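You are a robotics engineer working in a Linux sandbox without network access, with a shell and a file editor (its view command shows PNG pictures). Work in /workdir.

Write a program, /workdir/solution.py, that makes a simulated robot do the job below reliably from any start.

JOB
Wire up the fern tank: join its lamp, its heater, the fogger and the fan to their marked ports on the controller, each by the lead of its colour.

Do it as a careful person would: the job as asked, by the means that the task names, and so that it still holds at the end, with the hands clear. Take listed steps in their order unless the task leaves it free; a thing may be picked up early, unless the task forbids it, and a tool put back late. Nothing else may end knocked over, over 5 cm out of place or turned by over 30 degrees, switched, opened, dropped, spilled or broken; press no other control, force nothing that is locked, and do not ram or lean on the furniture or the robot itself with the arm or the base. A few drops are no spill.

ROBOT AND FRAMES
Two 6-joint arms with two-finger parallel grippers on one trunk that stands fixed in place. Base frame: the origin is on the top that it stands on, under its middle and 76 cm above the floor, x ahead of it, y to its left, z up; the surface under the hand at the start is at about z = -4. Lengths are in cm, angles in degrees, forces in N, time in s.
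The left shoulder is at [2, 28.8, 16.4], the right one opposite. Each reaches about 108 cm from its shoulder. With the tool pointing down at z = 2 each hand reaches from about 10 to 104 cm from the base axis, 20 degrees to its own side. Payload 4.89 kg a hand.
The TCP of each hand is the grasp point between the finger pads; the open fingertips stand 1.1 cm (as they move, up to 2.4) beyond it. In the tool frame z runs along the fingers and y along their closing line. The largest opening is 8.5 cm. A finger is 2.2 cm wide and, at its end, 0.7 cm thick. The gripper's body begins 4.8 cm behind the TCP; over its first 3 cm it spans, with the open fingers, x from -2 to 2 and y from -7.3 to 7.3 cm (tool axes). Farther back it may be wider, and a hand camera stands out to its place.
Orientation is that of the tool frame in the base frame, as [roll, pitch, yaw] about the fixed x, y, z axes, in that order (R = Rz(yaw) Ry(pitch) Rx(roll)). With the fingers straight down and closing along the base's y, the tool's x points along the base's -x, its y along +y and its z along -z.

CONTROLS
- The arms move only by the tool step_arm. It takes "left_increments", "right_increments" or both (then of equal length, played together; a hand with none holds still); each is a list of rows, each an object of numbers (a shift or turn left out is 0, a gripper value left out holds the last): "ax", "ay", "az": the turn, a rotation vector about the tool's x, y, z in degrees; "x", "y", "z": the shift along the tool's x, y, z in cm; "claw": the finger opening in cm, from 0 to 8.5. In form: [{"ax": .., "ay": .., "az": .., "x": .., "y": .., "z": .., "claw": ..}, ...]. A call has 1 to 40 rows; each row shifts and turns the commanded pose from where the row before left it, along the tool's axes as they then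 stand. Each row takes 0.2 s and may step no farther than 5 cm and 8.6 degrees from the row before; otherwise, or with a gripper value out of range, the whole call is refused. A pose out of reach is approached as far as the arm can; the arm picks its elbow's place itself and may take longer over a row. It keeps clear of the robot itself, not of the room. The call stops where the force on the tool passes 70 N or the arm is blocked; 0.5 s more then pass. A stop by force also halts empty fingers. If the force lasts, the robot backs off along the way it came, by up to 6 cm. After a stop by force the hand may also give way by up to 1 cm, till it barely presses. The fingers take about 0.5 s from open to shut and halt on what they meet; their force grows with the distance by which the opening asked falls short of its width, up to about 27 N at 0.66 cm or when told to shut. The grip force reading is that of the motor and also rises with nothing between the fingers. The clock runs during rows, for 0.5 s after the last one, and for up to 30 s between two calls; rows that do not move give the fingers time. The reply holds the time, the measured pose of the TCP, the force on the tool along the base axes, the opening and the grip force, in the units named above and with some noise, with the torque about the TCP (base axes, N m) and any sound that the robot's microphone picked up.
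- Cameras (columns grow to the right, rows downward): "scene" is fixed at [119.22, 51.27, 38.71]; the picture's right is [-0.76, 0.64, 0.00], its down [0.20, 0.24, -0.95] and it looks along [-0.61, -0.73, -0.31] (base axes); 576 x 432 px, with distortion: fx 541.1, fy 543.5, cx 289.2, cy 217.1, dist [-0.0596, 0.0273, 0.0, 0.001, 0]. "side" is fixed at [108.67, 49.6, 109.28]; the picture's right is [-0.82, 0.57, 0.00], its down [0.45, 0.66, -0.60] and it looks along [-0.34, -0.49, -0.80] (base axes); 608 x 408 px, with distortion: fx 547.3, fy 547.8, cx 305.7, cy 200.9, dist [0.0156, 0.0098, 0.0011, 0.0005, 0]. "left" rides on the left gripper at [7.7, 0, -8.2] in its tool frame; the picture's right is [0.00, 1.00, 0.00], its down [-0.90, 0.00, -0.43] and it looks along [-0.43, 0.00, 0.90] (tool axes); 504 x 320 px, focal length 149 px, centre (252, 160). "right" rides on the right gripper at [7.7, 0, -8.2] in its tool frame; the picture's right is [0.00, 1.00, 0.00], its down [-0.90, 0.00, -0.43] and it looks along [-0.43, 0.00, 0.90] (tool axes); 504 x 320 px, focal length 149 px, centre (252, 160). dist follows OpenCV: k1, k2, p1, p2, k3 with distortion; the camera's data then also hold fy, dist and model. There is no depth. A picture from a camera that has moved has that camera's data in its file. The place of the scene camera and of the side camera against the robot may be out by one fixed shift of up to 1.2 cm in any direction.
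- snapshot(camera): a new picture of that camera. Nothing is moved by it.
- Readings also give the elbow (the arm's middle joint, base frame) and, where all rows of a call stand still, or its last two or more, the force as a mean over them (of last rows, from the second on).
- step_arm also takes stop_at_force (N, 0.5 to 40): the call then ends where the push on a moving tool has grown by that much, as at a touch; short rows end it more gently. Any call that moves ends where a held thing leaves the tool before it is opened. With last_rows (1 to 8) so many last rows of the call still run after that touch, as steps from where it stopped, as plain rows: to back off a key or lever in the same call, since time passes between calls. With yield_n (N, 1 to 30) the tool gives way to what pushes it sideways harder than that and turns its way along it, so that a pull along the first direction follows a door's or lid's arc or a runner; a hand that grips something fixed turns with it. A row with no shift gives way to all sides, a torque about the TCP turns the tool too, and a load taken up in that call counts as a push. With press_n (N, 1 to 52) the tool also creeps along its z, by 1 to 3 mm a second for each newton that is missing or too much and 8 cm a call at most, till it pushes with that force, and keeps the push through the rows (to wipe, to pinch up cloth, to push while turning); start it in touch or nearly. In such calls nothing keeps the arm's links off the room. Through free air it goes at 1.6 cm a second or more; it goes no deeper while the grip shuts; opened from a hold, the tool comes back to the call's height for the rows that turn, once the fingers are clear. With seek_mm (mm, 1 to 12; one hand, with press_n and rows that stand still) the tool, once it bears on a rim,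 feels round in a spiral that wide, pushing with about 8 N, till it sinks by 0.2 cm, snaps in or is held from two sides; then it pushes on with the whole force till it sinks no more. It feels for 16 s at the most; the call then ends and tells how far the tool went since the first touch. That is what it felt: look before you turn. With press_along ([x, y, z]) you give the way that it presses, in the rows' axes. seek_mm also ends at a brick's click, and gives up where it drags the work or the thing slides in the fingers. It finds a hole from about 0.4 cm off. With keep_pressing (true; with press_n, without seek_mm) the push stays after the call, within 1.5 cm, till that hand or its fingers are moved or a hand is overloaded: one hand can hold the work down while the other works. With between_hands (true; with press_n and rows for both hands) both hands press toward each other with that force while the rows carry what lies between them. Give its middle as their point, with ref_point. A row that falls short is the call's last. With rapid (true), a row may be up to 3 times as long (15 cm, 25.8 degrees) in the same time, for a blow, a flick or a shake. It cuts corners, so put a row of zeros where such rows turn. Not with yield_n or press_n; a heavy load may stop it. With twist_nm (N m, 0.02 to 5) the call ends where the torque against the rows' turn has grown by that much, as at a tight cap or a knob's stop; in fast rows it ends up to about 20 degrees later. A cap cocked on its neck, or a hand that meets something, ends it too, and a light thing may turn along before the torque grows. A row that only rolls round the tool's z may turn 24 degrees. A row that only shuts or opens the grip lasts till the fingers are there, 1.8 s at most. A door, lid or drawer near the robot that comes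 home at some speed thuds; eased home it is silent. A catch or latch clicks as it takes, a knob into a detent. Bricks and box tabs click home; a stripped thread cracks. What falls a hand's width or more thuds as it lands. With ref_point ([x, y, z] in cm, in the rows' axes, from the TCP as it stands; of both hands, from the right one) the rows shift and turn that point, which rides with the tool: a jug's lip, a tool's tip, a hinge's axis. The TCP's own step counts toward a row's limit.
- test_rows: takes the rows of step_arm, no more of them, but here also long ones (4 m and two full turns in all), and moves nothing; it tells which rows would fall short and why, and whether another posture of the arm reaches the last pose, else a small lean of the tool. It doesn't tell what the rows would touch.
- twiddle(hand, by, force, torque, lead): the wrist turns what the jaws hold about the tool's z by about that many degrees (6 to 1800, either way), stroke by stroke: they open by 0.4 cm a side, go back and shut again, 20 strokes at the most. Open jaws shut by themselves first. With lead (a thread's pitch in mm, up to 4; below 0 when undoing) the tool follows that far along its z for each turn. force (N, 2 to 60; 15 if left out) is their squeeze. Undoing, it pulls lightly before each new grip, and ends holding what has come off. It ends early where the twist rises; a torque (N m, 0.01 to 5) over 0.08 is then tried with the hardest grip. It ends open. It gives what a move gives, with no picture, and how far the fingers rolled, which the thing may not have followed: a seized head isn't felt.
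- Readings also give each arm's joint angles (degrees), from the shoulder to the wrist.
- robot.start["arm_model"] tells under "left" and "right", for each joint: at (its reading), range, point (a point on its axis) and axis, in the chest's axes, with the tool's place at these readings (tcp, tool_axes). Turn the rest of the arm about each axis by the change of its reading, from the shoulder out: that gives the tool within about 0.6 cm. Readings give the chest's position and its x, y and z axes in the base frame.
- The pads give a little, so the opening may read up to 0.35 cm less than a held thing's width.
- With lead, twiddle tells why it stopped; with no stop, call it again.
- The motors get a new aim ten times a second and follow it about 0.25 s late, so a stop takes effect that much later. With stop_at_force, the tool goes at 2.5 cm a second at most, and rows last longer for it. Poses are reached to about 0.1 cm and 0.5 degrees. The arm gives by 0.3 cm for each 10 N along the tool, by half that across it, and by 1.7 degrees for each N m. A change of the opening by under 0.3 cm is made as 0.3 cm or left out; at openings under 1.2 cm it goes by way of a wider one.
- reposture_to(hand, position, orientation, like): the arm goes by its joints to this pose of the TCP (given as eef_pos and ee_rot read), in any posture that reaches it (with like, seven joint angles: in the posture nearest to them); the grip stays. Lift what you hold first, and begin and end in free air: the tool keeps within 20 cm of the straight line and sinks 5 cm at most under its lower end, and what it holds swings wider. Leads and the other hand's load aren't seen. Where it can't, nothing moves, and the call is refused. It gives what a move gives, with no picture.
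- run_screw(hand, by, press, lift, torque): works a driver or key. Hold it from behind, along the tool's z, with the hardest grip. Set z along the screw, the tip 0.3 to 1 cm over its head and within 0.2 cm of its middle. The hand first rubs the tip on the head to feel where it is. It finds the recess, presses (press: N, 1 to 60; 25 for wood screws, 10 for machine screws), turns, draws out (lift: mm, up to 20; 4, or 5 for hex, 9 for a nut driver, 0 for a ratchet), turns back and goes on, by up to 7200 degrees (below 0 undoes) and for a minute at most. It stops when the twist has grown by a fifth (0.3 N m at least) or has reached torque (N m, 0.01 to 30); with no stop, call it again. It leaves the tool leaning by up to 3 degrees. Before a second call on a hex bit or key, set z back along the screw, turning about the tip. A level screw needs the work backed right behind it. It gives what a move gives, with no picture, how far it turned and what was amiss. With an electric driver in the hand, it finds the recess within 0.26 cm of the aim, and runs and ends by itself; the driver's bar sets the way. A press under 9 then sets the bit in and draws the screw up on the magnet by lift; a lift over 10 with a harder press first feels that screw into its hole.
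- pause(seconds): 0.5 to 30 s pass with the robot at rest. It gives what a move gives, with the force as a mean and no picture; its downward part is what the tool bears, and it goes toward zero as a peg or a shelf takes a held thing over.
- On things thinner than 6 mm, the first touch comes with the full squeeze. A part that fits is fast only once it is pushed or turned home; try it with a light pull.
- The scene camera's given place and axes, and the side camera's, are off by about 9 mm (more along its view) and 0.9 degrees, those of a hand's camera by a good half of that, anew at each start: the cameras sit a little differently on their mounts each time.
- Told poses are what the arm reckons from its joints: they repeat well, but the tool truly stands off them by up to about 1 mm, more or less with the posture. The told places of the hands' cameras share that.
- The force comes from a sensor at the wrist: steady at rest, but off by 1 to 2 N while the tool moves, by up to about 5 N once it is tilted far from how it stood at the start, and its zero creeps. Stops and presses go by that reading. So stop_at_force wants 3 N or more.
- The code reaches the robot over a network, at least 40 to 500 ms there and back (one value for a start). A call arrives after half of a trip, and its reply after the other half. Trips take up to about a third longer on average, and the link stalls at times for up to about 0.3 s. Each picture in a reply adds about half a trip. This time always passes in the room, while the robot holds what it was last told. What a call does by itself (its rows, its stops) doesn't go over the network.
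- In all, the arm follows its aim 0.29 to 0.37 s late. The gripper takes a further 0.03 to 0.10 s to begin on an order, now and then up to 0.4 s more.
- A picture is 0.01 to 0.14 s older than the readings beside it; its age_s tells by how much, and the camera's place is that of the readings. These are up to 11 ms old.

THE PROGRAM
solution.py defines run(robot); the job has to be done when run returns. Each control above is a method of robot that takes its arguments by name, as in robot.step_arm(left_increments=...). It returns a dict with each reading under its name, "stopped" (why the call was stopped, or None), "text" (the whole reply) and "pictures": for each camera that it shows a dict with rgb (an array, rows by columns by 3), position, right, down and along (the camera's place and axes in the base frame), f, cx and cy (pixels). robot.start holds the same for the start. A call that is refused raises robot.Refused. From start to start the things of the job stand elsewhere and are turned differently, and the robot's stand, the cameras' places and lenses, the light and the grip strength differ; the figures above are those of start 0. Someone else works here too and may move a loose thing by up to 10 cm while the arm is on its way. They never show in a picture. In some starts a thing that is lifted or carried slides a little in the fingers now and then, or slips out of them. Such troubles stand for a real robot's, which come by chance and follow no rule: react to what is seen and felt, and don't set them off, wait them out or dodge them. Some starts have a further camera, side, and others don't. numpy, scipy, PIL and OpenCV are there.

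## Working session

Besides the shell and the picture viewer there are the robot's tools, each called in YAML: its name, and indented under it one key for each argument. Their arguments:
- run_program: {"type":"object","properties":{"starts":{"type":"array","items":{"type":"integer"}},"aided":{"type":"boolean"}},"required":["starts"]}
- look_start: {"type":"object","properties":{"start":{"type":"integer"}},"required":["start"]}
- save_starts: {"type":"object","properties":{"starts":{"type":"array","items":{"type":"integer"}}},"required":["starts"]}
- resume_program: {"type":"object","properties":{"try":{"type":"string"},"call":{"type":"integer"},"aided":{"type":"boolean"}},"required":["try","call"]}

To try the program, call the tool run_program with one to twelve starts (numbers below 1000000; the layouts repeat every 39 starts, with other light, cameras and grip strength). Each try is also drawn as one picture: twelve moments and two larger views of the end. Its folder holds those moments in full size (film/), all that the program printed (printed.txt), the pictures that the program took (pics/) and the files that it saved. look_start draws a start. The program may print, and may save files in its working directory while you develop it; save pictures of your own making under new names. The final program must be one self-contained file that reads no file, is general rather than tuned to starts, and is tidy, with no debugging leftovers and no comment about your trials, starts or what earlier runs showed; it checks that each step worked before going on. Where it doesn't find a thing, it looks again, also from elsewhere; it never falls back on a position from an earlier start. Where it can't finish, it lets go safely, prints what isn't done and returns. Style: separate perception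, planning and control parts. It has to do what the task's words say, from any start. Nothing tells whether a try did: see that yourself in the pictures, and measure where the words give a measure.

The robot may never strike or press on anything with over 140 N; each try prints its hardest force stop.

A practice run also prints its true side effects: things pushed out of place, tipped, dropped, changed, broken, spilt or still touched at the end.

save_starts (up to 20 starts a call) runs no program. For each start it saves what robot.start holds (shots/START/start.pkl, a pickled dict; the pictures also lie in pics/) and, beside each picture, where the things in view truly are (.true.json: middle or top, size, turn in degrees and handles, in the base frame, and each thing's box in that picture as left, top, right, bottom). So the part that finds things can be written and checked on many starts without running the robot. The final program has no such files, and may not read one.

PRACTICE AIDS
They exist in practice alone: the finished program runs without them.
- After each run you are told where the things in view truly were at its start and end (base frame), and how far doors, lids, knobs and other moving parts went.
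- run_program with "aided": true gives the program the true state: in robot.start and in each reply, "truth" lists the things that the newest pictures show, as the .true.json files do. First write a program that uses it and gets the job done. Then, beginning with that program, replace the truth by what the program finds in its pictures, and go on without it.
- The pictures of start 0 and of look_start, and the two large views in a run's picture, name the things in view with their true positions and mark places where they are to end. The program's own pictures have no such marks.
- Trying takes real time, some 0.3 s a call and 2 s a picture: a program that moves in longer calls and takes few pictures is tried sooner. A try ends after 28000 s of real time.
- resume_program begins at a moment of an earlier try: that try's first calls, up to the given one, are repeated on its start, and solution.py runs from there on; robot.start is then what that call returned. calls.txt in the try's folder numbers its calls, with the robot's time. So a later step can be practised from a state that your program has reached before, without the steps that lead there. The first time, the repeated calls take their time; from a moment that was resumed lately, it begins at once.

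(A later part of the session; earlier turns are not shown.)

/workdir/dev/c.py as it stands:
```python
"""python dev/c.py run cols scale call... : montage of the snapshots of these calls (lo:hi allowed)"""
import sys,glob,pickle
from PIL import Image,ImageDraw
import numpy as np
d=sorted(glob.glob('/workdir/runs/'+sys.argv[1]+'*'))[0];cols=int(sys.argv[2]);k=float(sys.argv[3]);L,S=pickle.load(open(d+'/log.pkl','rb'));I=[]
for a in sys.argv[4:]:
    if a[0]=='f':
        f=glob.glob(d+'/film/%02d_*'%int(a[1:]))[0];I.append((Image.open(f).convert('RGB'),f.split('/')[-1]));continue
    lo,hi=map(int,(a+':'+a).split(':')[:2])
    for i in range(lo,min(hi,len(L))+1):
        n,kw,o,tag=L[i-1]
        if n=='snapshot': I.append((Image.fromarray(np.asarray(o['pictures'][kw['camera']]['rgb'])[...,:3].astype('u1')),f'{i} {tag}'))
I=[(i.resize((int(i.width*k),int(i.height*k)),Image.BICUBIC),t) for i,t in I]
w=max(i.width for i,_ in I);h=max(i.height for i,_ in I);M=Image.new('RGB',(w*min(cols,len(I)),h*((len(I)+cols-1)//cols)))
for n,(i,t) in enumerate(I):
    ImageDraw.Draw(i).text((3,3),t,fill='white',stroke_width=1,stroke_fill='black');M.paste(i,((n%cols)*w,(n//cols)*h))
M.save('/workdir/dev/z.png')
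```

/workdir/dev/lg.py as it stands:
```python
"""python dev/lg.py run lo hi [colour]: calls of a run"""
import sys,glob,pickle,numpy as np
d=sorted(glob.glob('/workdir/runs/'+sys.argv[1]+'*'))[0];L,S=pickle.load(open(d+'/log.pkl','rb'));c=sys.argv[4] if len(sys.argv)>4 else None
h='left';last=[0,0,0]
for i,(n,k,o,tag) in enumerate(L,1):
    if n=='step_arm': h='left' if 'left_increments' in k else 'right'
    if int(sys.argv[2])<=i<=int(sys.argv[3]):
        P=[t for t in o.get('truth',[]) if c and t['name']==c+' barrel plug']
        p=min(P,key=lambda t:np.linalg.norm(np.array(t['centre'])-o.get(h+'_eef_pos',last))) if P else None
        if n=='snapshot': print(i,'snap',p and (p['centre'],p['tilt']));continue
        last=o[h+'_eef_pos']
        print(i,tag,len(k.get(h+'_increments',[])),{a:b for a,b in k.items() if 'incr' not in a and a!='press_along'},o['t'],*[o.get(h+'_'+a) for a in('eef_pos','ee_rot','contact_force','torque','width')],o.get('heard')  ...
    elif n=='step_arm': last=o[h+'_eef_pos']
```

run_program:
  starts: [441,442,480,494,519,576,607,624]
  aided: true

```text
start 441: the program ran to its end; ended at 699 s after 367 calls; force stops 0; side effects: none; picture: runs/054_start441/film.png
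truly, at the start (base frame, cm): blue lead middle [61.2, -22.8, -2.7]; blue barrel plug middle [87.2, -22.2, -2.3], turned 82.0 degrees; blue barrel plug middle [35.1, -23.4, -2.3], turned -77.0 degrees; yellow lead middle [65.1, -19.2, -2.7]; yellow barrel plug middle [91.2, -18.7, -2.3], turned 85.0 degrees; yellow barrel plug middle [39.0, -19.9, -2.3], turned -77.0 degrees; green lead middle [61.0, -15.9, -2.7]; green barrel plug middle [87.1, -15.4, -2.3], turned 89.0 degrees; green barrel plug middle [34.9, -16.6, -2.3], turned -80.0 degrees; red lead middle [64.9, -12.5, -2.7]; red barrel plug middle [91.0, -11.9, -2.3], turned 87.0 degrees; red barrel plug middle [38.9, -13.1, -2.3], turned -74.0 degrees; fogger middle [43.4, -32.4, 6.0], turned -179.0 degrees; airing fan middle [30.9, -32.7, 3.9], turned -179.0 degrees; climate set board middle [63.2, -23.9, -1.2], turned -179.0 degrees; controller middle [71.4, -31.7, 0.5], turned -179.0 degrees
truly, at the end (base frame, cm): blue lead middle [58.2, -13.9, -1.5]; blue barrel plug middle [73.5, -25.3, 0.4], turned -179.0 degrees; blue barrel plug middle [43.3, -26.0, 0.0], turned -179.0 degrees; yellow lead middle [84.6, -12.8, 2.9]; yellow barrel plug middle [88.3, -24.9, 13.4], turned -9.0 degrees; yellow barrel plug middle [77.9, -25.2, 0.3], turned 101.0 degrees; green lead middle [47.2, -14.9, -1.6]; green barrel plug middle [64.5, -25.5, 0.4], turned -179.0 degrees; green barrel plug middle [30.8, -26.3, 0.0], turned -180.0 degrees; red lead middle [77.2, -15.5, -0.4]; red barrel plug middle [88.2, -24.9, -0.4], turned -116.0 degrees; red barrel plug middle [68.9, -25.4, 0.3], turned 141.0 degrees; fern tank middle [93.9, -31.3, 6.5], turned -179.0 degrees; dial middle [120.0, -46.0, 16.8], turned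 to 0.0 degrees (shut 0.0, open 355.0); kitchen timer middle [120.0, -46.0, 13.7], turned -180.0 degrees; yellow t-shirt middle [88.0, -51.0, -0.8], its own corners (two of the hem, then the upper outer ends) [[87.5, -43.1, -3.9], [88.3, -50.3, -3.9], [78.1, -55.9, -3.9], [95.6, -45.5, -3.9]], the middle of its top edge [85.7, -59.3, -3.5], 20% lying open
truly, parts that move: kitchen scale tare button slides from 0 (shut) to 2 (open) mm: -0 at the start, -0 to -0 on the way, -0 at the end; dial turns from 0 (shut) to 355 (open) degrees: 0 at the start, 0 to 0 on the way, 0 at the end
 ! #81 insert  row 14  
 DROP #104 pick yellow -19.8,10.5,4.3
Taking the yellow lead again: the left arm the held thing left the tool.
 FAKE MOVE yellow -6.9,-1.0,-0.0
Taking the yellow lead again: the plug is no longer where it lay.
Taking the yellow lead again: the plug needs a better grasp.
 DROP #181 draw_out green -45.2,16.9,24.3
 ! #182 draw_out thud  
Taking the green lead again: the left arm the held thing left the tool.
Taking the green lead again: the fingers missed the plug.
Taking the green lead again: the fingers missed the plug.
Taking the green lead again: the fingers missed the plug.
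Taking the green lead again: the fingers missed the plug.
Taking the green lead again: the fingers missed the plug.
Taking the green lead again: the fingers missed the plug.
 ! #348 pick  row 6 ( 
All four leads are plugged in at both ends.
end 699.0 s 367 calls; filled 8

start 442: the program ran to its end; ended at 625 s after 309 calls; force stops 0; side effects: none; picture: runs/054_start442/film.png
truly, at the start (base frame, cm): blue lead middle [60.9, -21.3, -2.7]; blue barrel plug middle [87.0, -21.8, -2.3], turned 79.0 degrees; blue barrel plug middle [34.9, -20.8, -2.3], turned -80.0 degrees; yellow lead middle [65.0, -18.0, -2.7]; yellow barrel plug middle [91.1, -18.5, -2.3], turned 83.0 degrees; yellow barrel plug middle [38.9, -17.5, -2.3], turned -80.0 degrees; green lead middle [61.0, -14.5, -2.7]; green barrel plug middle [87.1, -15.0, -2.3], turned 87.0 degrees; green barrel plug middle [35.0, -14.0, -2.3], turned -82.0 degrees; red lead middle [65.1, -11.2, -2.7]; red barrel plug middle [91.2, -11.7, -2.3], turned 85.0 degrees; red barrel plug middle [39.1, -10.7, -2.3], turned -77.0 degrees; fogger middle [42.8, -30.2, 6.0], turned 179.0 degrees; airing fan middle [30.3, -30.0, 3.9], turned 179.0 degrees; climate set board middle [62.9, -22.6, -1.2], turned 179.0 degrees; controller middle [70.8, -30.7, 0.5], turned 179.0 degrees
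truly, at the end (base frame, cm): blue lead middle [56.3, -13.1, -1.5]; blue barrel plug middle [73.2, -24.4, 0.4], turned 179.0 degrees; blue barrel plug middle [42.9, -23.8, 0.0], turned 179.0 degrees; yellow lead middle [84.9, -12.0, 3.7]; yellow barrel plug middle [87.9, -24.6, 13.4], turned -8.0 degrees; yellow barrel plug middle [77.7, -24.5, 0.4], turned 179.0 degrees; green lead middle [48.5, -13.2, -1.4]; green barrel plug middle [64.2, -24.2, 0.4], turned 179.0 degrees; green barrel plug middle [30.4, -23.6, 0.0], turned 179.0 degrees; red lead middle [76.8, -11.6, -1.8]; red barrel plug middle [87.9, -24.6, -0.4], turned -44.0 degrees; red barrel plug middle [68.7, -24.3, 0.4], turned 24.0 degrees; fern tank middle [93.3, -31.2, 6.5], turned 179.0 degrees; dial middle [120.0, -46.0, 16.8], turned to 0.0 degrees (shut 0.0, open 355.0); kitchen timer middle [120.0, -46.0, 13.7], turned -180.0 degrees; yellow t-shirt middle [88.0, -51.0, -0.8], its own corners (two of the hem, then the upper outer ends) [[87.5, -43.1, -3.9], [88.3, -50.3, -3.9], [78.1, -55.9, -3.9], [95.6, -45.5, -3.9]], the middle of its top edge [85.7, -59.3, -3.5], 20% lying open
truly, parts that move: dial turns from 0 (shut) to 355 (open) degrees: 0 at the start, 0 to 0 on the way, 0 at the end
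Taking the yellow lead again: the plug needs a better grasp.
 FAKE SLIDE green -0.3,0.0,0.1,-5.3
 DROP #159 lay_down green -41.0,13.9,7.0
Taking the green lead again: the left arm the held thing left the tool.
 FAKE SLIDE blue 0.2,0.0,0.4,-7.1
Taking the blue lead again: the plug has slid in the fingers.
 ! #242 lay_down  row 7 ( 
All four leads are plugged in at both ends.
end 625.2 s 309 calls; filled 8

start 480: the program ran to its end; ended at 614 s after 290 calls; force stops 0; side effects: none; picture: runs/054_start480/film.png
truly, at the start (base frame, cm): blue lead middle [61.2, -22.8, -2.7]; blue barrel plug middle [87.2, -22.2, -2.3], turned 82.0 degrees; blue barrel plug middle [35.1, -23.4, -2.3], turned -77.0 degrees; yellow lead middle [65.1, -19.2, -2.7]; yellow barrel plug middle [91.2, -18.7, -2.3], turned 85.0 degrees; yellow barrel plug middle [39.0, -19.9, -2.3], turned -77.0 degrees; green lead middle [61.0, -15.9, -2.7]; green barrel plug middle [87.1, -15.4, -2.3], turned 89.0 degrees; green barrel plug middle [34.9, -16.6, -2.3], turned -80.0 degrees; red lead middle [64.9, -12.5, -2.7]; red barrel plug middle [91.0, -11.9, -2.3], turned 87.0 degrees; red barrel plug middle [38.9, -13.1, -2.3], turned -74.0 degrees; fogger middle [43.4, -32.4, 6.0], turned -179.0 degrees; airing fan middle [30.9, -32.7, 3.9], turned -179.0 degrees; climate set board middle [63.2, -23.9, -1.2], turned -179.0 degrees; controller middle [71.4, -31.8, 0.5], turned -179.0 degrees
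truly, at the end (base frame, cm): blue lead middle [57.9, -14.0, -1.6]; blue barrel plug middle [73.5, -25.3, 0.4], turned -178.0 degrees; blue barrel plug middle [43.2, -26.0, 0.0], turned -179.0 degrees; yellow lead middle [84.6, -12.3, 3.8]; yellow barrel plug middle [88.2, -25.0, 13.4], turned -3.0 degrees; yellow barrel plug middle [78.0, -25.2, 0.4], turned -179.0 degrees; green lead middle [47.6, -15.0, -1.9]; green barrel plug middle [64.5, -25.5, 0.4], turned -63.0 degrees; green barrel plug middle [30.8, -26.3, -0.1], turned 96.0 degrees; red lead middle [76.5, -12.4, -1.8]; red barrel plug middle [88.2, -25.0, -0.4], turned -45.0 degrees; red barrel plug middle [69.0, -25.4, 0.4], turned 28.0 degrees; fern tank middle [93.9, -31.3, 6.5], turned -179.0 degrees; dial middle [120.0, -46.0, 16.8], turned to 0.0 degrees (shut 0.0, open 355.0); kitchen timer middle [120.0, -46.0, 13.7], turned -180.0 degrees; yellow t-shirt middle [87.9, -51.0, -0.8], its own corners (two of the hem, then the upper outer ends) [[87.5, -43.1, -3.9], [88.3, -50.3, -3.9], [78.1, -55.9, -3.9], [95.6, -45.5, -3.9]], the middle of its top edge [85.7, -59.4, -3.5], 20% lying open
truly, parts that move: kitchen scale tare button slides from 0 (shut) to 2 (open) mm: -0 at the start, -0 to -0 on the way, -0 at the end; dial turns from 0 (shut) to 355 (open) degrees: 0 at the start, 0 to 0 on the way, 0 at the end
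 DROP #55 pick red 18.8,14.0,1.9
Taking the red lead again: the right arm the held thing left the tool.
Taking the yellow lead again: the plug needs a better grasp.
 ! #276 insert  row 6 ( 
 ! #278 insert snap  
All four leads are plugged in at both ends.
end 613.8 s 290 calls; filled 8

start 494: the program ran to its end; ended at 496 s after 293 calls; force stops 0; side effects: none; picture: runs/054_start494/film.png
truly, at the start (base frame, cm): blue lead middle [61.2, -22.4, -2.7]; blue barrel plug middle [87.2, -22.2, -2.3], turned 81.0 degrees; blue barrel plug middle [35.1, -22.7, -2.3], turned -78.0 degrees; yellow lead middle [65.2, -19.0, -2.7]; yellow barrel plug middle [91.2, -18.8, -2.3], turned 84.0 degrees; yellow barrel plug middle [39.1, -19.2, -2.3], turned -78.0 degrees; green lead middle [61.1, -15.6, -2.7]; green barrel plug middle [87.2, -15.4, -2.3], turned 88.0 degrees; green barrel plug middle [35.0, -15.9, -2.3], turned -80.0 degrees; red lead middle [65.1, -12.2, -2.7]; red barrel plug middle [91.2, -12.0, -2.3], turned 87.0 degrees; red barrel plug middle [39.0, -12.4, -2.3], turned -75.0 degrees; fogger middle [43.2, -31.8, 6.0], turned -180.0 degrees; airing fan middle [30.7, -31.9, 3.9], turned -180.0 degrees; climate set board middle [63.2, -23.6, -1.2], turned -180.0 degrees; controller middle [71.2, -31.6, 0.5], turned -180.0 degrees
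truly, at the end (base frame, cm): blue lead middle [58.1, -13.6, -1.5]; blue barrel plug middle [73.4, -25.2, 0.4], turned -179.0 degrees; blue barrel plug middle [43.2, -25.5, 0.0], turned -180.0 degrees; yellow lead middle [84.5, -13.0, 2.8]; yellow barrel plug middle [88.2, -25.0, 13.4], turned -7.0 degrees; yellow barrel plug middle [77.9, -25.1, 0.4], turned 145.0 degrees; green lead middle [47.7, -14.6, -1.9]; green barrel plug middle [64.4, -25.3, 0.4], turned -12.0 degrees; green barrel plug middle [30.7, -25.5, -0.1], turned 96.0 degrees; red lead middle [77.5, -12.1, -1.9]; red barrel plug middle [88.2, -25.0, -0.4], turned -61.0 degrees; red barrel plug middle [68.9, -25.2, 0.4], turned 11.0 degrees; fern tank middle [93.7, -31.4, 6.5], turned -179.0 degrees; dial middle [120.0, -46.0, 16.8], turned to 0.0 degrees (shut 0.0, open 355.0); kitchen timer middle [120.0, -46.0, 13.7], turned -180.0 degrees; yellow t-shirt middle [88.0, -51.0, -0.8], its own corners (two of the hem, then the upper outer ends) [[87.5, -43.1, -3.9], [88.3, -50.3, -3.9], [78.1, -55.9, -3.9], [95.6, -45.5, -3.9]], the middle of its top edge [85.7, -59.3, -3.5], 20% lying open
truly, parts that move: kitchen scale tare button slides from 0 (shut) to 2 (open) mm: -0 at the start, -0 to -0 on the way, -0 at the end; dial turns from 0 (shut) to 355 (open) degrees: 0 at the start, 0 to 0 on the way, 0 at the end
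Taking the yellow lead again: the plug needs a better grasp.
 DROP #101 lay_down yellow -19.8,13.0,6.9
 FAKE MOVE yellow -2.3,-0.5,-0.0
Taking the yellow lead again: the plug needs a better grasp.
 ! #278 insert  row 7 ( 
 ! #280 insert snap  
All four leads are plugged in at both ends.
end 495.9 s 293 calls; filled 8

start 519: the program ran to its end; ended at 479 s after 278 calls; force stops 0; side effects: none; picture: runs/054_start519/film.png
truly, at the start (base frame, cm): blue lead middle [61.2, -22.8, -2.7]; blue barrel plug middle [87.2, -22.2, -2.3], turned 82.0 degrees; blue barrel plug middle [35.1, -23.4, -2.3], turned -77.0 degrees; yellow lead middle [65.1, -19.2, -2.7]; yellow barrel plug middle [91.2, -18.7, -2.3], turned 85.0 degrees; yellow barrel plug middle [39.0, -19.9, -2.3], turned -77.0 degrees; green lead middle [61.0, -15.9, -2.7]; green barrel plug middle [87.1, -15.4, -2.3], turned 89.0 degrees; green barrel plug middle [34.9, -16.6, -2.3], turned -80.0 degrees; red lead middle [64.9, -12.5, -2.7]; red barrel plug middle [91.0, -11.9, -2.3], turned 87.0 degrees; red barrel plug middle [38.9, -13.1, -2.3], turned -74.0 degrees; fogger middle [43.4, -32.4, 6.0], turned -179.0 degrees; airing fan middle [30.9, -32.7, 3.9], turned -179.0 degrees; climate set board middle [63.2, -23.9, -1.2], turned -179.0 degrees; controller middle [71.4, -31.7, 0.5], turned -179.0 degrees
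truly, at the end (base frame, cm): blue lead middle [57.9, -13.9, -1.6]; blue barrel plug middle [73.5, -25.3, 0.4], turned -178.0 degrees; blue barrel plug middle [43.2, -26.0, -0.1], turned -179.0 degrees; yellow lead middle [84.6, -12.3, 3.7]; yellow barrel plug middle [88.2, -24.9, 13.4], turned -4.0 degrees; yellow barrel plug middle [78.0, -25.2, 0.3], turned -179.0 degrees; green lead middle [47.6, -15.1, -1.7]; green barrel plug middle [64.5, -25.5, 0.4], turned -85.0 degrees; green barrel plug middle [30.7, -26.3, 0.0], turned -135.0 degrees; red lead middle [77.3, -12.2, -1.7]; red barrel plug middle [88.2, -24.9, -0.4], turned -95.0 degrees; red barrel plug middle [69.0, -25.4, 0.4], turned 89.0 degrees; fern tank middle [93.9, -31.2, 6.5], turned -179.0 degrees; dial middle [120.0, -46.0, 16.8], turned to 0.0 degrees (shut 0.0, open 355.0); kitchen timer middle [120.0, -46.0, 13.7], turned -180.0 degrees; yellow t-shirt middle [88.0, -51.0, -0.8], its own corners (two of the hem, then the upper outer ends) [[87.5, -43.1, -3.9], [88.3, -50.3, -3.9], [78.1, -55.9, -3.9], [95.6, -45.5, -3.9]], the middle of its top edge [85.7, -59.3, -3.5], 20% lying open
truly, parts that move: dial turns from 0 (shut) to 355 (open) degrees: 0 at the start, 0 to 0 on the way, 0 at the end
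Taking the yellow lead again: the plug needs a better grasp.
 FAKE SLIDE yellow 0.3,0.0,0.3,3.5
 ! #166 lay_down  row 7 ( 
 FAKE MOVE blue 4.4,2.0,0.0
All four leads are plugged in at both ends.
end 478.8 s 278 calls; filled 8

start 576: the program ran to its end; ended at 862 s after 431 calls; force stops 0; side effects: none; picture: runs/054_start576/film.png
truly, at the start (base frame, cm): blue lead middle [65.5, -18.0, -2.7]; blue barrel plug middle [91.6, -18.0, -2.3], turned 77.0 degrees; blue barrel plug middle [39.4, -18.0, -2.3], turned -77.0 degrees; yellow lead middle [69.5, -14.5, -2.7]; yellow barrel plug middle [95.6, -14.6, -2.3], turned 79.0 degrees; yellow barrel plug middle [43.4, -14.6, -2.3], turned -77.0 degrees; green lead middle [65.5, -11.1, -2.7]; green barrel plug middle [91.6, -11.2, -2.3], turned 84.0 degrees; green barrel plug middle [39.4, -11.2, -2.3], turned -79.0 degrees; red lead middle [69.5, -7.8, -2.7]; red barrel plug middle [95.6, -7.8, -2.3], turned 84.0 degrees; red barrel plug middle [43.4, -7.8, -2.3], turned -72.0 degrees; airing fan middle [35.0, -27.2, 3.9], turned -180.0 degrees; fogger middle [47.5, -27.2, 6.0], turned -180.0 degrees; climate set board middle [67.5, -19.2, -1.2], turned -180.0 degrees
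truly, at the end (base frame, cm): blue lead middle [62.5, -9.1, -1.5]; blue barrel plug middle [77.8, -20.8, 0.4], turned -180.0 degrees; blue barrel plug middle [47.5, -20.8, 0.0], turned 180.0 degrees; yellow lead middle [89.8, -8.9, 3.1]; yellow barrel plug middle [92.5, -20.7, 13.4], turned 3.0 degrees; yellow barrel plug middle [82.3, -20.8, 0.4], turned 176.0 degrees; green lead middle [52.1, -10.1, -1.8]; green barrel plug middle [68.8, -20.8, 0.4], turned -106.0 degrees; green barrel plug middle [35.0, -20.8, 0.0], turned 157.0 degrees; red lead middle [82.7, -7.7, -1.9]; red barrel plug middle [92.5, -20.7, -0.4], turned -5.0 degrees; red barrel plug middle [73.3, -20.8, 0.4], turned 128.0 degrees; fern tank middle [98.0, -27.1, 6.5], turned -180.0 degrees; dial middle [125.0, -41.0, 16.8], turned to 0.0 degrees (shut 0.0, open 355.0); kitchen timer middle [125.0, -41.0, 13.7], turned -180.0 degrees; yellow t-shirt middle [93.0, -46.0, -0.8], its own corners (two of the hem, then the upper outer ends) [[92.5, -38.1, -3.9], [93.3, -45.3, -3.9], [83.1, -50.9, -3.9], [100.6, -40.5, -3.9]], the middle of its top edge [90.7, -54.3, -3.5], 20% lying open
truly, parts that move: dial turns from 0 (shut) to 355 (open) degrees: 0 at the start, 0 to 0 on the way, 0 at the end; kitchen scale tare button slides from 0 (shut) to 2 (open) mm: -0 at the start, -0 to -0 on the way, -0 at the end
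 DROP #80 insert yellow 12.8,6.3,18.0
 ! #81 insert thud  
Taking the yellow lead again: the right arm the held thing left the tool.
 DRAG #88
Taking the yellow lead again: the plug could not be taken where it lay.
 DRAG #92
Taking the yellow lead again: the plug could not be taken where it lay.
 DRAG #96
Taking the yellow lead again: the plug could not be taken where it lay.
 DRAG #106
Taking the yellow lead again: the plug could not be taken where it lay.
 ! #124 insert  row 17  
 ! #128 insert  row 9 ( 
Taking the yellow lead again: the plug does not go into the lamp.
 ! #142 pick  row 4 ( 
Taking the yellow lead again: the right arm stopped in row 4 (right hand): the held thing left the tool; the commanded pose is now the measured one.
Taking the yellow lead again: the plug needs a better grasp.
 DRAG #340
Taking the yellow lead again: the plug could not be taken where it lay.
Taking the yellow lead again: the plug needs a better grasp.
 DROP #356 lay_down yellow 21.1,14.0,7.0
Taking the yellow lead again: the plug needs a better grasp.
Taking the yellow lead again: the plug needs a better grasp.
All four leads are plugged in at both ends.
end 862.2 s 431 calls; filled 8

start 607: the program ran to its end; ended at 759 s after 410 calls; force stops 0; side effects: none; picture: runs/054_start607/film.png
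truly, at the start (base frame, cm): blue lead middle [66.7, -17.3, -2.7]; blue barrel plug middle [92.8, -18.7, -2.3], turned 77.0 degrees; blue barrel plug middle [40.7, -15.9, -2.3], turned -82.0 degrees; yellow lead middle [71.0, -14.1, -2.7]; yellow barrel plug middle [97.0, -15.5, -2.3], turned 81.0 degrees; yellow barrel plug middle [44.9, -12.8, -2.3], turned -82.0 degrees; green lead middle [67.1, -10.5, -2.7]; green barrel plug middle [93.1, -11.9, -2.3], turned 85.0 degrees; green barrel plug middle [41.1, -9.2, -2.3], turned -84.0 degrees; red lead middle [71.3, -7.4, -2.7]; red barrel plug middle [97.3, -8.8, -2.3], turned 83.0 degrees; red barrel plug middle [45.2, -6.0, -2.3], turned -78.0 degrees; airing fan middle [35.8, -24.9, 3.9], turned 177.0 degrees; fogger middle [48.3, -25.6, 6.0], turned 177.0 degrees; climate set board middle [68.7, -18.6, -1.2], turned 177.0 degrees
truly, at the end (base frame, cm): blue lead middle [62.5, -9.0, -1.6]; blue barrel plug middle [78.8, -20.8, 0.3], turned 177.0 degrees; blue barrel plug middle [48.6, -19.2, 0.0], turned 177.0 degrees; yellow lead middle [90.5, -9.1, 3.2]; yellow barrel plug middle [93.6, -21.6, 13.4], turned -4.0 degrees; yellow barrel plug middle [83.3, -21.1, 0.4], turned 174.0 degrees; green lead middle [55.7, -9.9, -1.4]; green barrel plug middle [69.9, -20.4, 0.4], turned -158.0 degrees; green barrel plug middle [36.1, -18.6, 0.0], turned 156.0 degrees; red lead middle [80.0, -9.6, -1.5]; red barrel plug middle [93.6, -21.6, -0.4], turned -5.0 degrees; red barrel plug middle [74.3, -20.6, 0.4], turned -131.0 degrees; fern tank middle [98.7, -28.3, 6.5], turned 177.0 degrees; dial middle [125.0, -41.0, 16.8], turned to 0.0 degrees (shut 0.0, open 355.0); kitchen timer middle [125.0, -41.0,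 13.7], turned -180.0 degrees; yellow t-shirt middle [93.0, -46.0, -0.8], its own corners (two of the hem, then the upper outer ends) [[92.5, -38.1, -3.9], [93.3, -45.3, -3.9], [83.1, -50.9, -3.9], [100.6, -40.5, -3.9]], the middle of its top edge [90.7, -54.3, -3.5], 20% lying open
truly, parts that move: kitchen scale tare button slides from 0 (shut) to 2 (open) mm: -0 at the start, -0 to -0 on the way, -0 at the end; dial turns from 0 (shut) to 355 (open) degrees: 0 at the start, 0 to 0 on the way, 0 at the end
 DROP #60 insert red 16.4,5.8,3.2
Taking the red lead again: the right arm the held thing left the tool.
Taking the red lead again: the plug needs a better grasp.
 ! #98 insert  row 8 ( 
 ! #100 insert snap  
 FAKE MOVE yellow 1.4,-0.3,-0.0
Taking the yellow lead again: the plug needs a better grasp.
 DROP #177 aim red -22.3,14.3,4.4
Taking the red lead again: the left arm the held thing left the tool.
 DROP #235 insert green -6.0,6.3,4.8
Taking the green lead again: the left arm the held thing left the tool.
 ! #247 pick  row 5 ( 
Taking the green lead again: the fingers missed the plug.
 ! #258 pick pop row 6 ( 
Taking the green lead again: the fingers missed the plug.
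Taking the green lead again: the plug needs a better grasp.
All four leads are plugged in at both ends.
end 759.0 s 410 calls; filled 8

start 624: the program ran to its end; ended at 581 s after 351 calls; force stops 5, the hardest at 77 N; side effects: none; picture: runs/054_start624/film.png
truly, at the start (base frame, cm): blue lead middle [65.7, -17.1, -2.7]; blue barrel plug middle [91.8, -17.3, -2.3], turned 80.0 degrees; blue barrel plug middle [39.6, -17.0, -2.3], turned -79.0 degrees; yellow lead middle [69.8, -13.7, -2.7]; yellow barrel plug middle [95.8, -13.9, -2.3], turned 83.0 degrees; yellow barrel plug middle [43.7, -13.6, -2.3], turned -79.0 degrees; green lead middle [65.7, -10.3, -2.7]; green barrel plug middle [91.8, -10.5, -2.3], turned 87.0 degrees; green barrel plug middle [39.7, -10.2, -2.3], turned -81.0 degrees; red lead middle [69.8, -7.0, -2.7]; red barrel plug middle [95.9, -7.1, -2.3], turned 86.0 degrees; red barrel plug middle [43.7, -6.8, -2.3], turned -76.0 degrees; fogger middle [47.7, -26.2, 6.0], turned 180.0 degrees; airing fan middle [35.2, -26.1, 3.9], turned 180.0 degrees; climate set board middle [67.7, -18.3, -1.2], turned 180.0 degrees; controller middle [75.7, -26.4, 0.5], turned 180.0 degrees
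truly, at the end (base frame, cm): blue lead middle [62.8, -8.6, -1.6]; blue barrel plug middle [78.0, -20.3, 0.4], turned -180.0 degrees; blue barrel plug middle [47.7, -20.3, 0.0], turned 180.0 degrees; yellow lead middle [89.4, -7.6, 3.9]; yellow barrel plug middle [92.7, -20.3, 13.4], turned -2.0 degrees; yellow barrel plug middle [82.5, -20.4, 0.4], turned 180.0 degrees; green lead middle [51.8, -9.4, -1.8]; green barrel plug middle [69.0, -20.3, 0.4], turned -103.0 degrees; green barrel plug middle [35.2, -20.1, 0.0], turned 177.0 degrees; red lead middle [81.4, -7.5, -1.8]; red barrel plug middle [92.7, -20.3, -0.4], turned -2.0 degrees; red barrel plug middle [73.5, -20.3, 0.4], turned 16.0 degrees; fern tank middle [98.2, -26.8, 6.5], turned 180.0 degrees; dial middle [125.0, -41.0, 16.8], turned to 0.0 degrees (shut 0.0, open 355.0); kitchen timer middle [125.0, -41.0, 13.7], turned -180.0 degrees; yellow t-shirt middle [92.9, -46.0, -0.8], its own corners (two of the hem, then the upper outer ends) [[92.5, -38.1, -3.9], [93.3, -45.3, -3.9], [83.1, -50.9, -3.9], [100.6, -40.5, -3.9]], the middle of its top edge [90.7, -54.4, -3.5], 20% lying open
truly, parts that move: kitchen scale tare button slides from 0 (shut) to 2 (open) mm: -0 at the start, -0 to -0 on the way, -0 at the end; dial turns from 0 (shut) to 355 (open) degrees: 0 at the start, 0 to 0 on the way, 0 at the end
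Taking the yellow lead again: the plug needs a better grasp.
 DROP #150 pick green -34.7,11.1,1.3
Taking the green lead again: the left arm the held thing left the tool.
 DROP #166 draw_out green -45.4,19.6,25.4
 ! #167 draw_out thud  
Taking the green lead again: the left arm the held thing left the tool.
 ! #177 pick  row 5 ( 
Taking the green lead again: the left arm stopped in row 5 (left hand): the force on the tool passed its limit at 76 N (the readings are from after the stop); the commanded pose is now the measured one.
 ! #185 pick  row 5 ( 
Taking the green lead again: the left arm stopped in row 5 (left hand): the force on the tool passed its limit at 75 N (the readings are from after the stop); the commanded pose is now the measured one.
 ! #192 pick  row 5 ( 
Taking the green lead again: the left arm stopped in row 5 (left hand): the force on the tool passed its limit at 74 N (the readings are from after the stop); the commanded pose is now the measured one.
 ! #200 pick  row 5 ( 
Taking the green lead again: the left arm stopped in row 5 (left hand): the force on the tool passed its limit at 76 N (the readings are from after the stop); the commanded pose is now the measured one.
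 ! #208 pick  row 5 ( 
Taking the green lead again: the left arm stopped in row 5 (left hand): the force on the tool passed its limit at 77 N (the readings are from after the stop); the commanded pose is now the measured one.
 FAKE SLIDE green 0.0,0.0,-0.1,-1.2
 FAKE SLIDE blue 0.1,0.0,0.2,-6.9
 ! #264 insert  row 11  
 ! #274 insert  row 12  
 ! #284 insert  row 14  
 ! #286 insert snap  
 FAKE SLIDE green 0.1,0.0,-0.2,6.1
 ! #329 insert  row 10  
 ! #336 insert  row 5 ( 
 ! #338 insert  row 7 ( 
 ! #339 insert snap  
All four leads are plugged in at both ends.
end 581.0 s 351 calls; filled 8
```

```bash
cd /workdir && python dev/t_aim.py 054; python dev/lg.py 054_start624 168 186 green | cut -c1-140; grep -A3 "^#17[0-9]" runs/054_start624/notes.txt | head -8; python dev/c.py 054_start624 3 1.1 168:184
```

```text
heater red 8 mean [0.05 1.93 0.05 0.25 0.06 0.88] sd [0.09 0.14 0.09 0.43 0.1 ] tipz [-0.1  -0.03  0.17  0.24]
    no snap [0.2 1.9 0.  0.  0. ] 054_start607
lamp yel 8 mean [-0.    1.86 -0.01  0.75  0.02  0.88] sd [0.11 0.13 0.13 1.48 0.12] tipz [-0.18 -0.12  0.18  0.18]
    no snap [ 0.1   1.8  -0.3   3.   -0.18] 054_start441
left blu 16 mean [-0.06  1.94 -0.    0.25  0.01  0.94] sd [0.13 0.13 0.09 2.38 0.17] tipz [-0.47 -0.1   0.2   0.3 ]
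    no snap [ 0.    2.3  -0.2  -7.   -0.47] 054_start624
left gre 16 mean [-0.05  1.93 -0.02  0.75  0.01  0.81] sd [0.11 0.2  0.05 1.85 0.11] tipz [-0.14 -0.1   0.08  0.37]
    no snap [-0.1   1.8  -0.1   1.   -0.06] 054_start480
    no snap [-0.1  2.   0.   0.   0. ] 054_start494
    no snap [0.1  2.2  0.1  7.   0.37] 054_start624
left red 9 mean [-0.06  1.96 -0.01  0.   -0.01  1.  ] sd [0.1  0.11 0.06 0.   0.06] tipz [-0.1  -0.1   0.02  0.1 ]
left yel 8 mean [-0.07  1.95 -0.05  0.5  -0.03  1.  ] sd [0.1  0.17 0.09 1.5  0.09] tipz [-0.14 -0.11  0.11  0.12]
168 draw_out 1 {} 281.8 [30.39, -1.44, 25.3] [179.7, 30.0, 27.5] [0.6, -1.7, -0.3] [0.21, 0.1, -0.1] 0.0    ([20.9, -6.5, -3.2], 90)
169 draw_out 1 {} 282.8 [30.39, -1.44, 25.3] [179.7, 30.0, 27.5] [0.7, -1.9, -0.1] [0.23, 0.08, -0.11] 2.8    ([20.9, -6.5, -3.2], 90)
170 draw_out 5 {} 284.5 [30.39, -1.46, 29.33] [179.7, 29.9, 27.6] [0.3, -1.3, -0.2] [0.14, 0.06, -0.09] 2.8    ([20.9, -6.5, -3.2], 90)
171 find 12 {} 287.6 [30.71, -4.01, 7.97] [-179.7, 11.9, 89.5] [-0.1, 0.1, 0.6] [0.03, -0.02, 0.03] 2.8    ([20.9, -6.5, -3.2], 90)
172 snap ([20.9, -6.5, -3.2], 90)
173 find 6 {} 289.5 [40.74, -4.12, 8.03] [179.7, 12.0, 89.8] [-0.2, 0.0, 0.2] [0.02, -0.04, 0.02] 2.8    ([20.9, -6.5, -3.2], 90)
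174 snap ([20.9, -6.5, -3.2], 90)
175 pick 9 {} 292.5 [21.25, -5.1, 3.36] [179.7, 29.9, 75.1] [1.4, -1.8, 0.8] [0.31, 0.18, -0.11] 2.8    ([20.9, -6.5, -3.2], 90)
176 snap ([20.9, -6.5, -3.2], 90)
177 pick 5 {} 294.4 [20.78, -5.02, 2.35] [-177.5, 31.3, 82.5] [3.3, -1.8, 2.7] [0.19, 0.19, -0.09] 3.28   stopped in row 5 (left hand): the 
178 find 7 {} 296.5 [30.69, -8.3, 8.09] [179.7, 12.1, 89.5] [0.0, 0.4, -0.2] [-0.06, 0.02, 0.01] 3.28    ([20.9, -6.5, -3.2], 90)
179 snap ([20.9, -6.5, -3.2], 90)
180 find 6 {} 298.5 [40.81, -8.47, 8.07] [179.9, 12.1, 90.0] [-0.3, -0.6, 0.5] [0.09, -0.05, 0.02] 3.28    ([20.9, -6.5, -3.2], 90)
181 snap ([20.9, -6.5, -3.2], 90)
182 pick 9 {} 301.4 [21.15, -5.08, 3.17] [-179.8, 29.9, 77.1] [0.6, -0.9, 0.7] [0.17, 0.07, -0.04] 3.28    ([20.9, -6.5, -3.2], 90)
183 pick 1 {} 302.5 [21.16, -5.08, 3.17] [-179.8, 29.9, 77.1] [0.7, -0.8, 0.8] [0.17, 0.08, -0.04] 2.77    ([20.9, -6.5, -3.2], 90)
184 snap ([20.9, -6.5, -3.2], 90)
185 pick 5 {} 304.3 [20.86, -4.86, 2.5] [-178.0, 31.3, 82.8] [-0.8, 0.1, 2.4] [-0.14, 0.25, -0.03] 3.05   stopped in row 5 (left hand): the 
186 find 6 {} 306.2 [30.76, -8.54, 8.04] [179.3, 12.3, 89.8] [0.2, -0.5, 0.5] [0.08, 0.03, -0.01] 3.05    ([20.9, -6.5, -3.2], 90)
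#174 290s found green -54.8,14.7 -105 sc 0.86 ('0.2,-0.0,0.1', 90)
#181 298s found green -54.8,14.6 -103 sc 0.84 ('0.1,-0.0,0.1', 90)
#189 308s found green -54.8,14.6 -103 sc 0.86 ('0.1,-0.0,0.1', 90)
#196 317s found green -54.8,14.6 -103 sc 0.85 ('0.1,-0.0,0.1', 90)
```

View /workdir/dev/z.png

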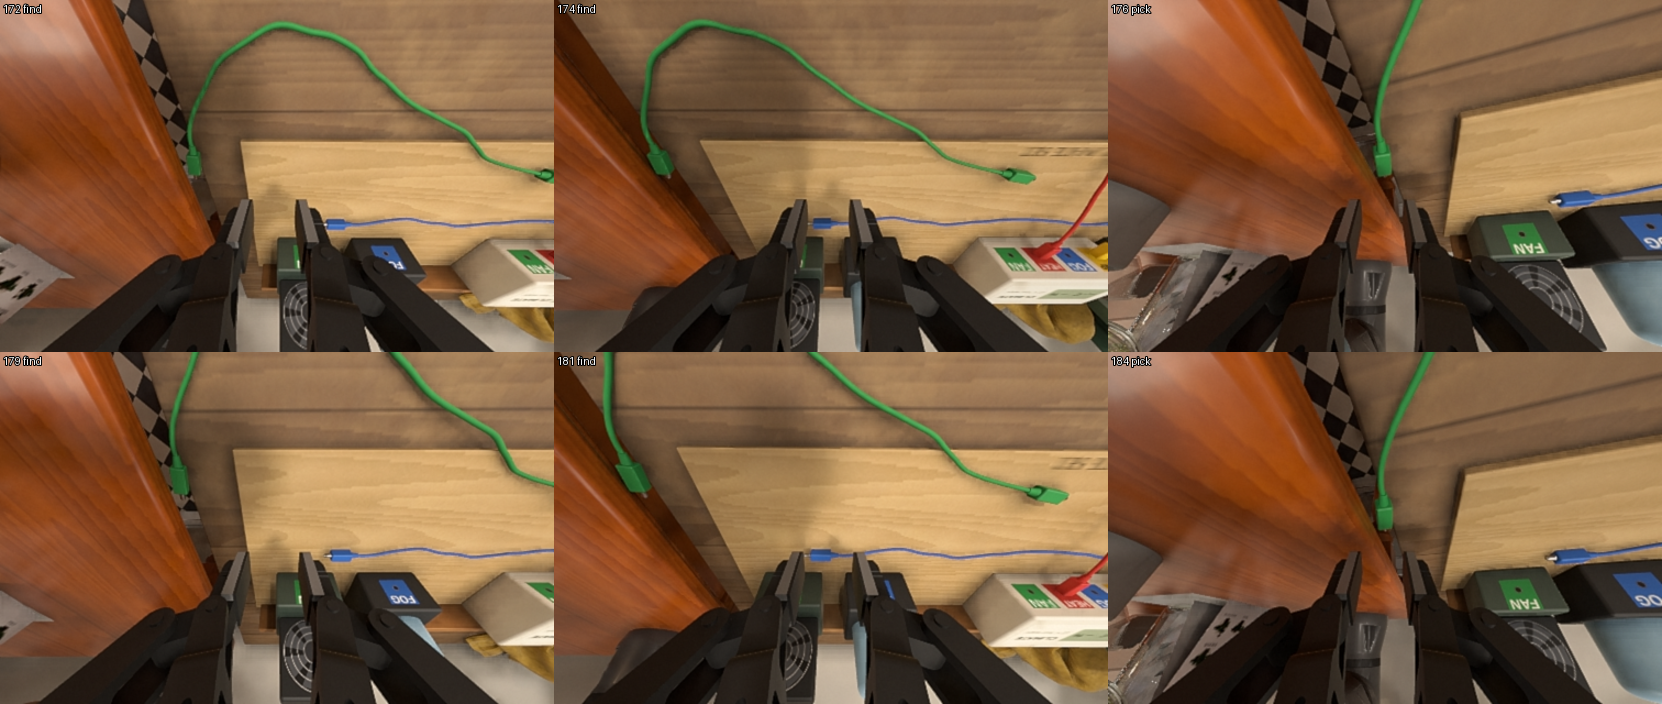

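```bash
cd /workdir && python dev/lg.py 054_start607 246 262 green | cut -c1-150; grep "^#2[3-7][0-9]" runs/054_start607/notes.txt | head; grep "^#\(18\|19\|20\)[0-9]" runs/054_start441/notes.txt | head -4; python dev/c.py 054_start607 3 1.1 239:257; cp dev/z.png dev/z2.png;  python dev/c.py 054_start441 3 1.1 186:192
```

```text
246 pick 5 {} 465.5 [72.38, -17.22, 1.45] [179.7, 30.3, 102.3] [-1.5, 4.4, 6.2] [-0.27, -0.17, 0.07] 2.81    ([72.5, -18.3, -2.1], 83)
247 pick 7 {'stop_at_force': 5.0} 467.3 [72.31, -17.14, 1.28] [179.5, 30.1, 101.7] [-0.8, 3.4, 3.2] [-0.09, 0.03, -0.02] 2.81   stopped in row 5 (left
248 pick 1 {} 468.6 [72.31, -17.29, 1.05] [180.0, 29.6, 101.9] [-0.1, 1.2, 0.1] [-0.16, 0.0, 0.02] 0.0    ([72.5, -18.7, -2.3], 89)
249 pick 1 {} 470.0 [72.28, -17.25, 1.05] [-179.9, 29.5, 101.9] [-1.8, 2.4, -0.1] [-0.08, 0.08, -0.03] 2.77    ([72.5, -18.7, -2.3], 89)
250 pick 5 {} 471.9 [72.2, -17.26, 4.75] [-179.7, 30.5, 102.6] [0.1, 1.4, -0.7] [-0.22, 0.01, -0.01] 2.81    ([72.5, -18.7, -2.3], 89)
251 find 6 {} 474.0 [67.77, -12.64, 7.95] [179.6, 11.8, 86.8] [0.4, 0.2, 0.3] [-0.03, 0.05, -0.01] 2.81    ([72.5, -18.7, -2.3], 89)
252 snap ([72.5, -18.7, -2.3], 89)
253 find 6 {} 476.7 [77.8, -13.13, 7.99] [-179.6, 11.7, 87.4] [0.4, 1.5, 0.5] [-0.18, 0.08, 0.02] 2.81    ([72.5, -18.7, -2.3], 89)
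254 snap ([72.5, -18.7, -2.3], 89)
255 pick 6 {} 479.8 [72.24, -17.34, 4.66] [179.8, 30.3, 99.3] [1.0, 1.4, -0.1] [-0.19, 0.13, -0.08] 2.81    ([72.5, -18.7, -2.3], 89)
256 snap ([72.5, -18.7, -2.3], 89)
257 pick 5 {} 482.2 [72.37, -17.34, 1.48] [179.8, 30.2, 101.6] [0.5, 2.2, 7.1] [-0.19, 0.01, -0.06] 2.81    ([72.5, -18.7, -2.3], 89)
258 pick 7 {'stop_at_force': 5.0} 484.2 [72.26, -17.35, 0.97] [179.7, 30.1, 101.7] [0.5, 0.8, 0.1] [-0.1, 0.06, -0.04] 2.81 pop  stopped in row 6 (lef
259 pick 1 {} 485.5 [72.29, -17.34, 1.01] [-179.7, 30.0, 102.0] [0.6, 1.1, -0.1] [-0.15, 0.09, -0.06] 0.0    ([72.5, -18.7, -2.3], 89)
260 pick 1 {} 486.9 [72.29, -17.34, 1.01] [-179.7, 30.0, 102.0] [0.7, 1.1, 0.3] [-0.12, 0.11, -0.06] 2.81    ([72.5, -18.7, -2.3], 89)
261 pick 5 {} 488.8 [72.25, -17.33, 4.7] [-179.9, 29.6, 101.9] [1.1, 1.4, -0.7] [-0.21, 0.12, -0.08] 2.81    ([72.5, -18.7, -2.3], 89)
262 find 6 {} 490.9 [67.7, -12.67, 7.99] [179.9, 12.3, 87.3] [1.1, 0.4, 0.4] [-0.04, 0.13, -0.04] 2.81    ([72.5, -18.7, -2.3], 89)
#230 442s held True -0.1,-0.0,2.5 1.32 0.2,-0.0,0.1,-0.5
#243 460s found green -4.1,3.4 -75 sc 0.83 ('-0.2,0.0,0.2', 83) ODD
#254 477s found green -4.2,3.3 -78 sc 0.88 ('0.1,0.0,0.1', 89)
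#265 494s found green -4.2,3.3 -78 sc 0.88 ('0.1,0.0,0.1', 89)
#271 504s held False 0.2,-0.0,3.1 1.32 0.1,-0.1,0.1,-0.1
#279 518s laid -8.2,9.1,-2.2
#180 348s held True -0.1,-0.0,2.5 1.32 -0.2,0.0,0.0,-0.1
#189 365s found green -54.3,17.0 -168 sc 0.75 ('0.1,0.2,-0.5', 119) ODD
#200 385s found green -54.2,16.9 -165 sc 0.77 ('0.1,0.3,-0.5', 119) ODD
```

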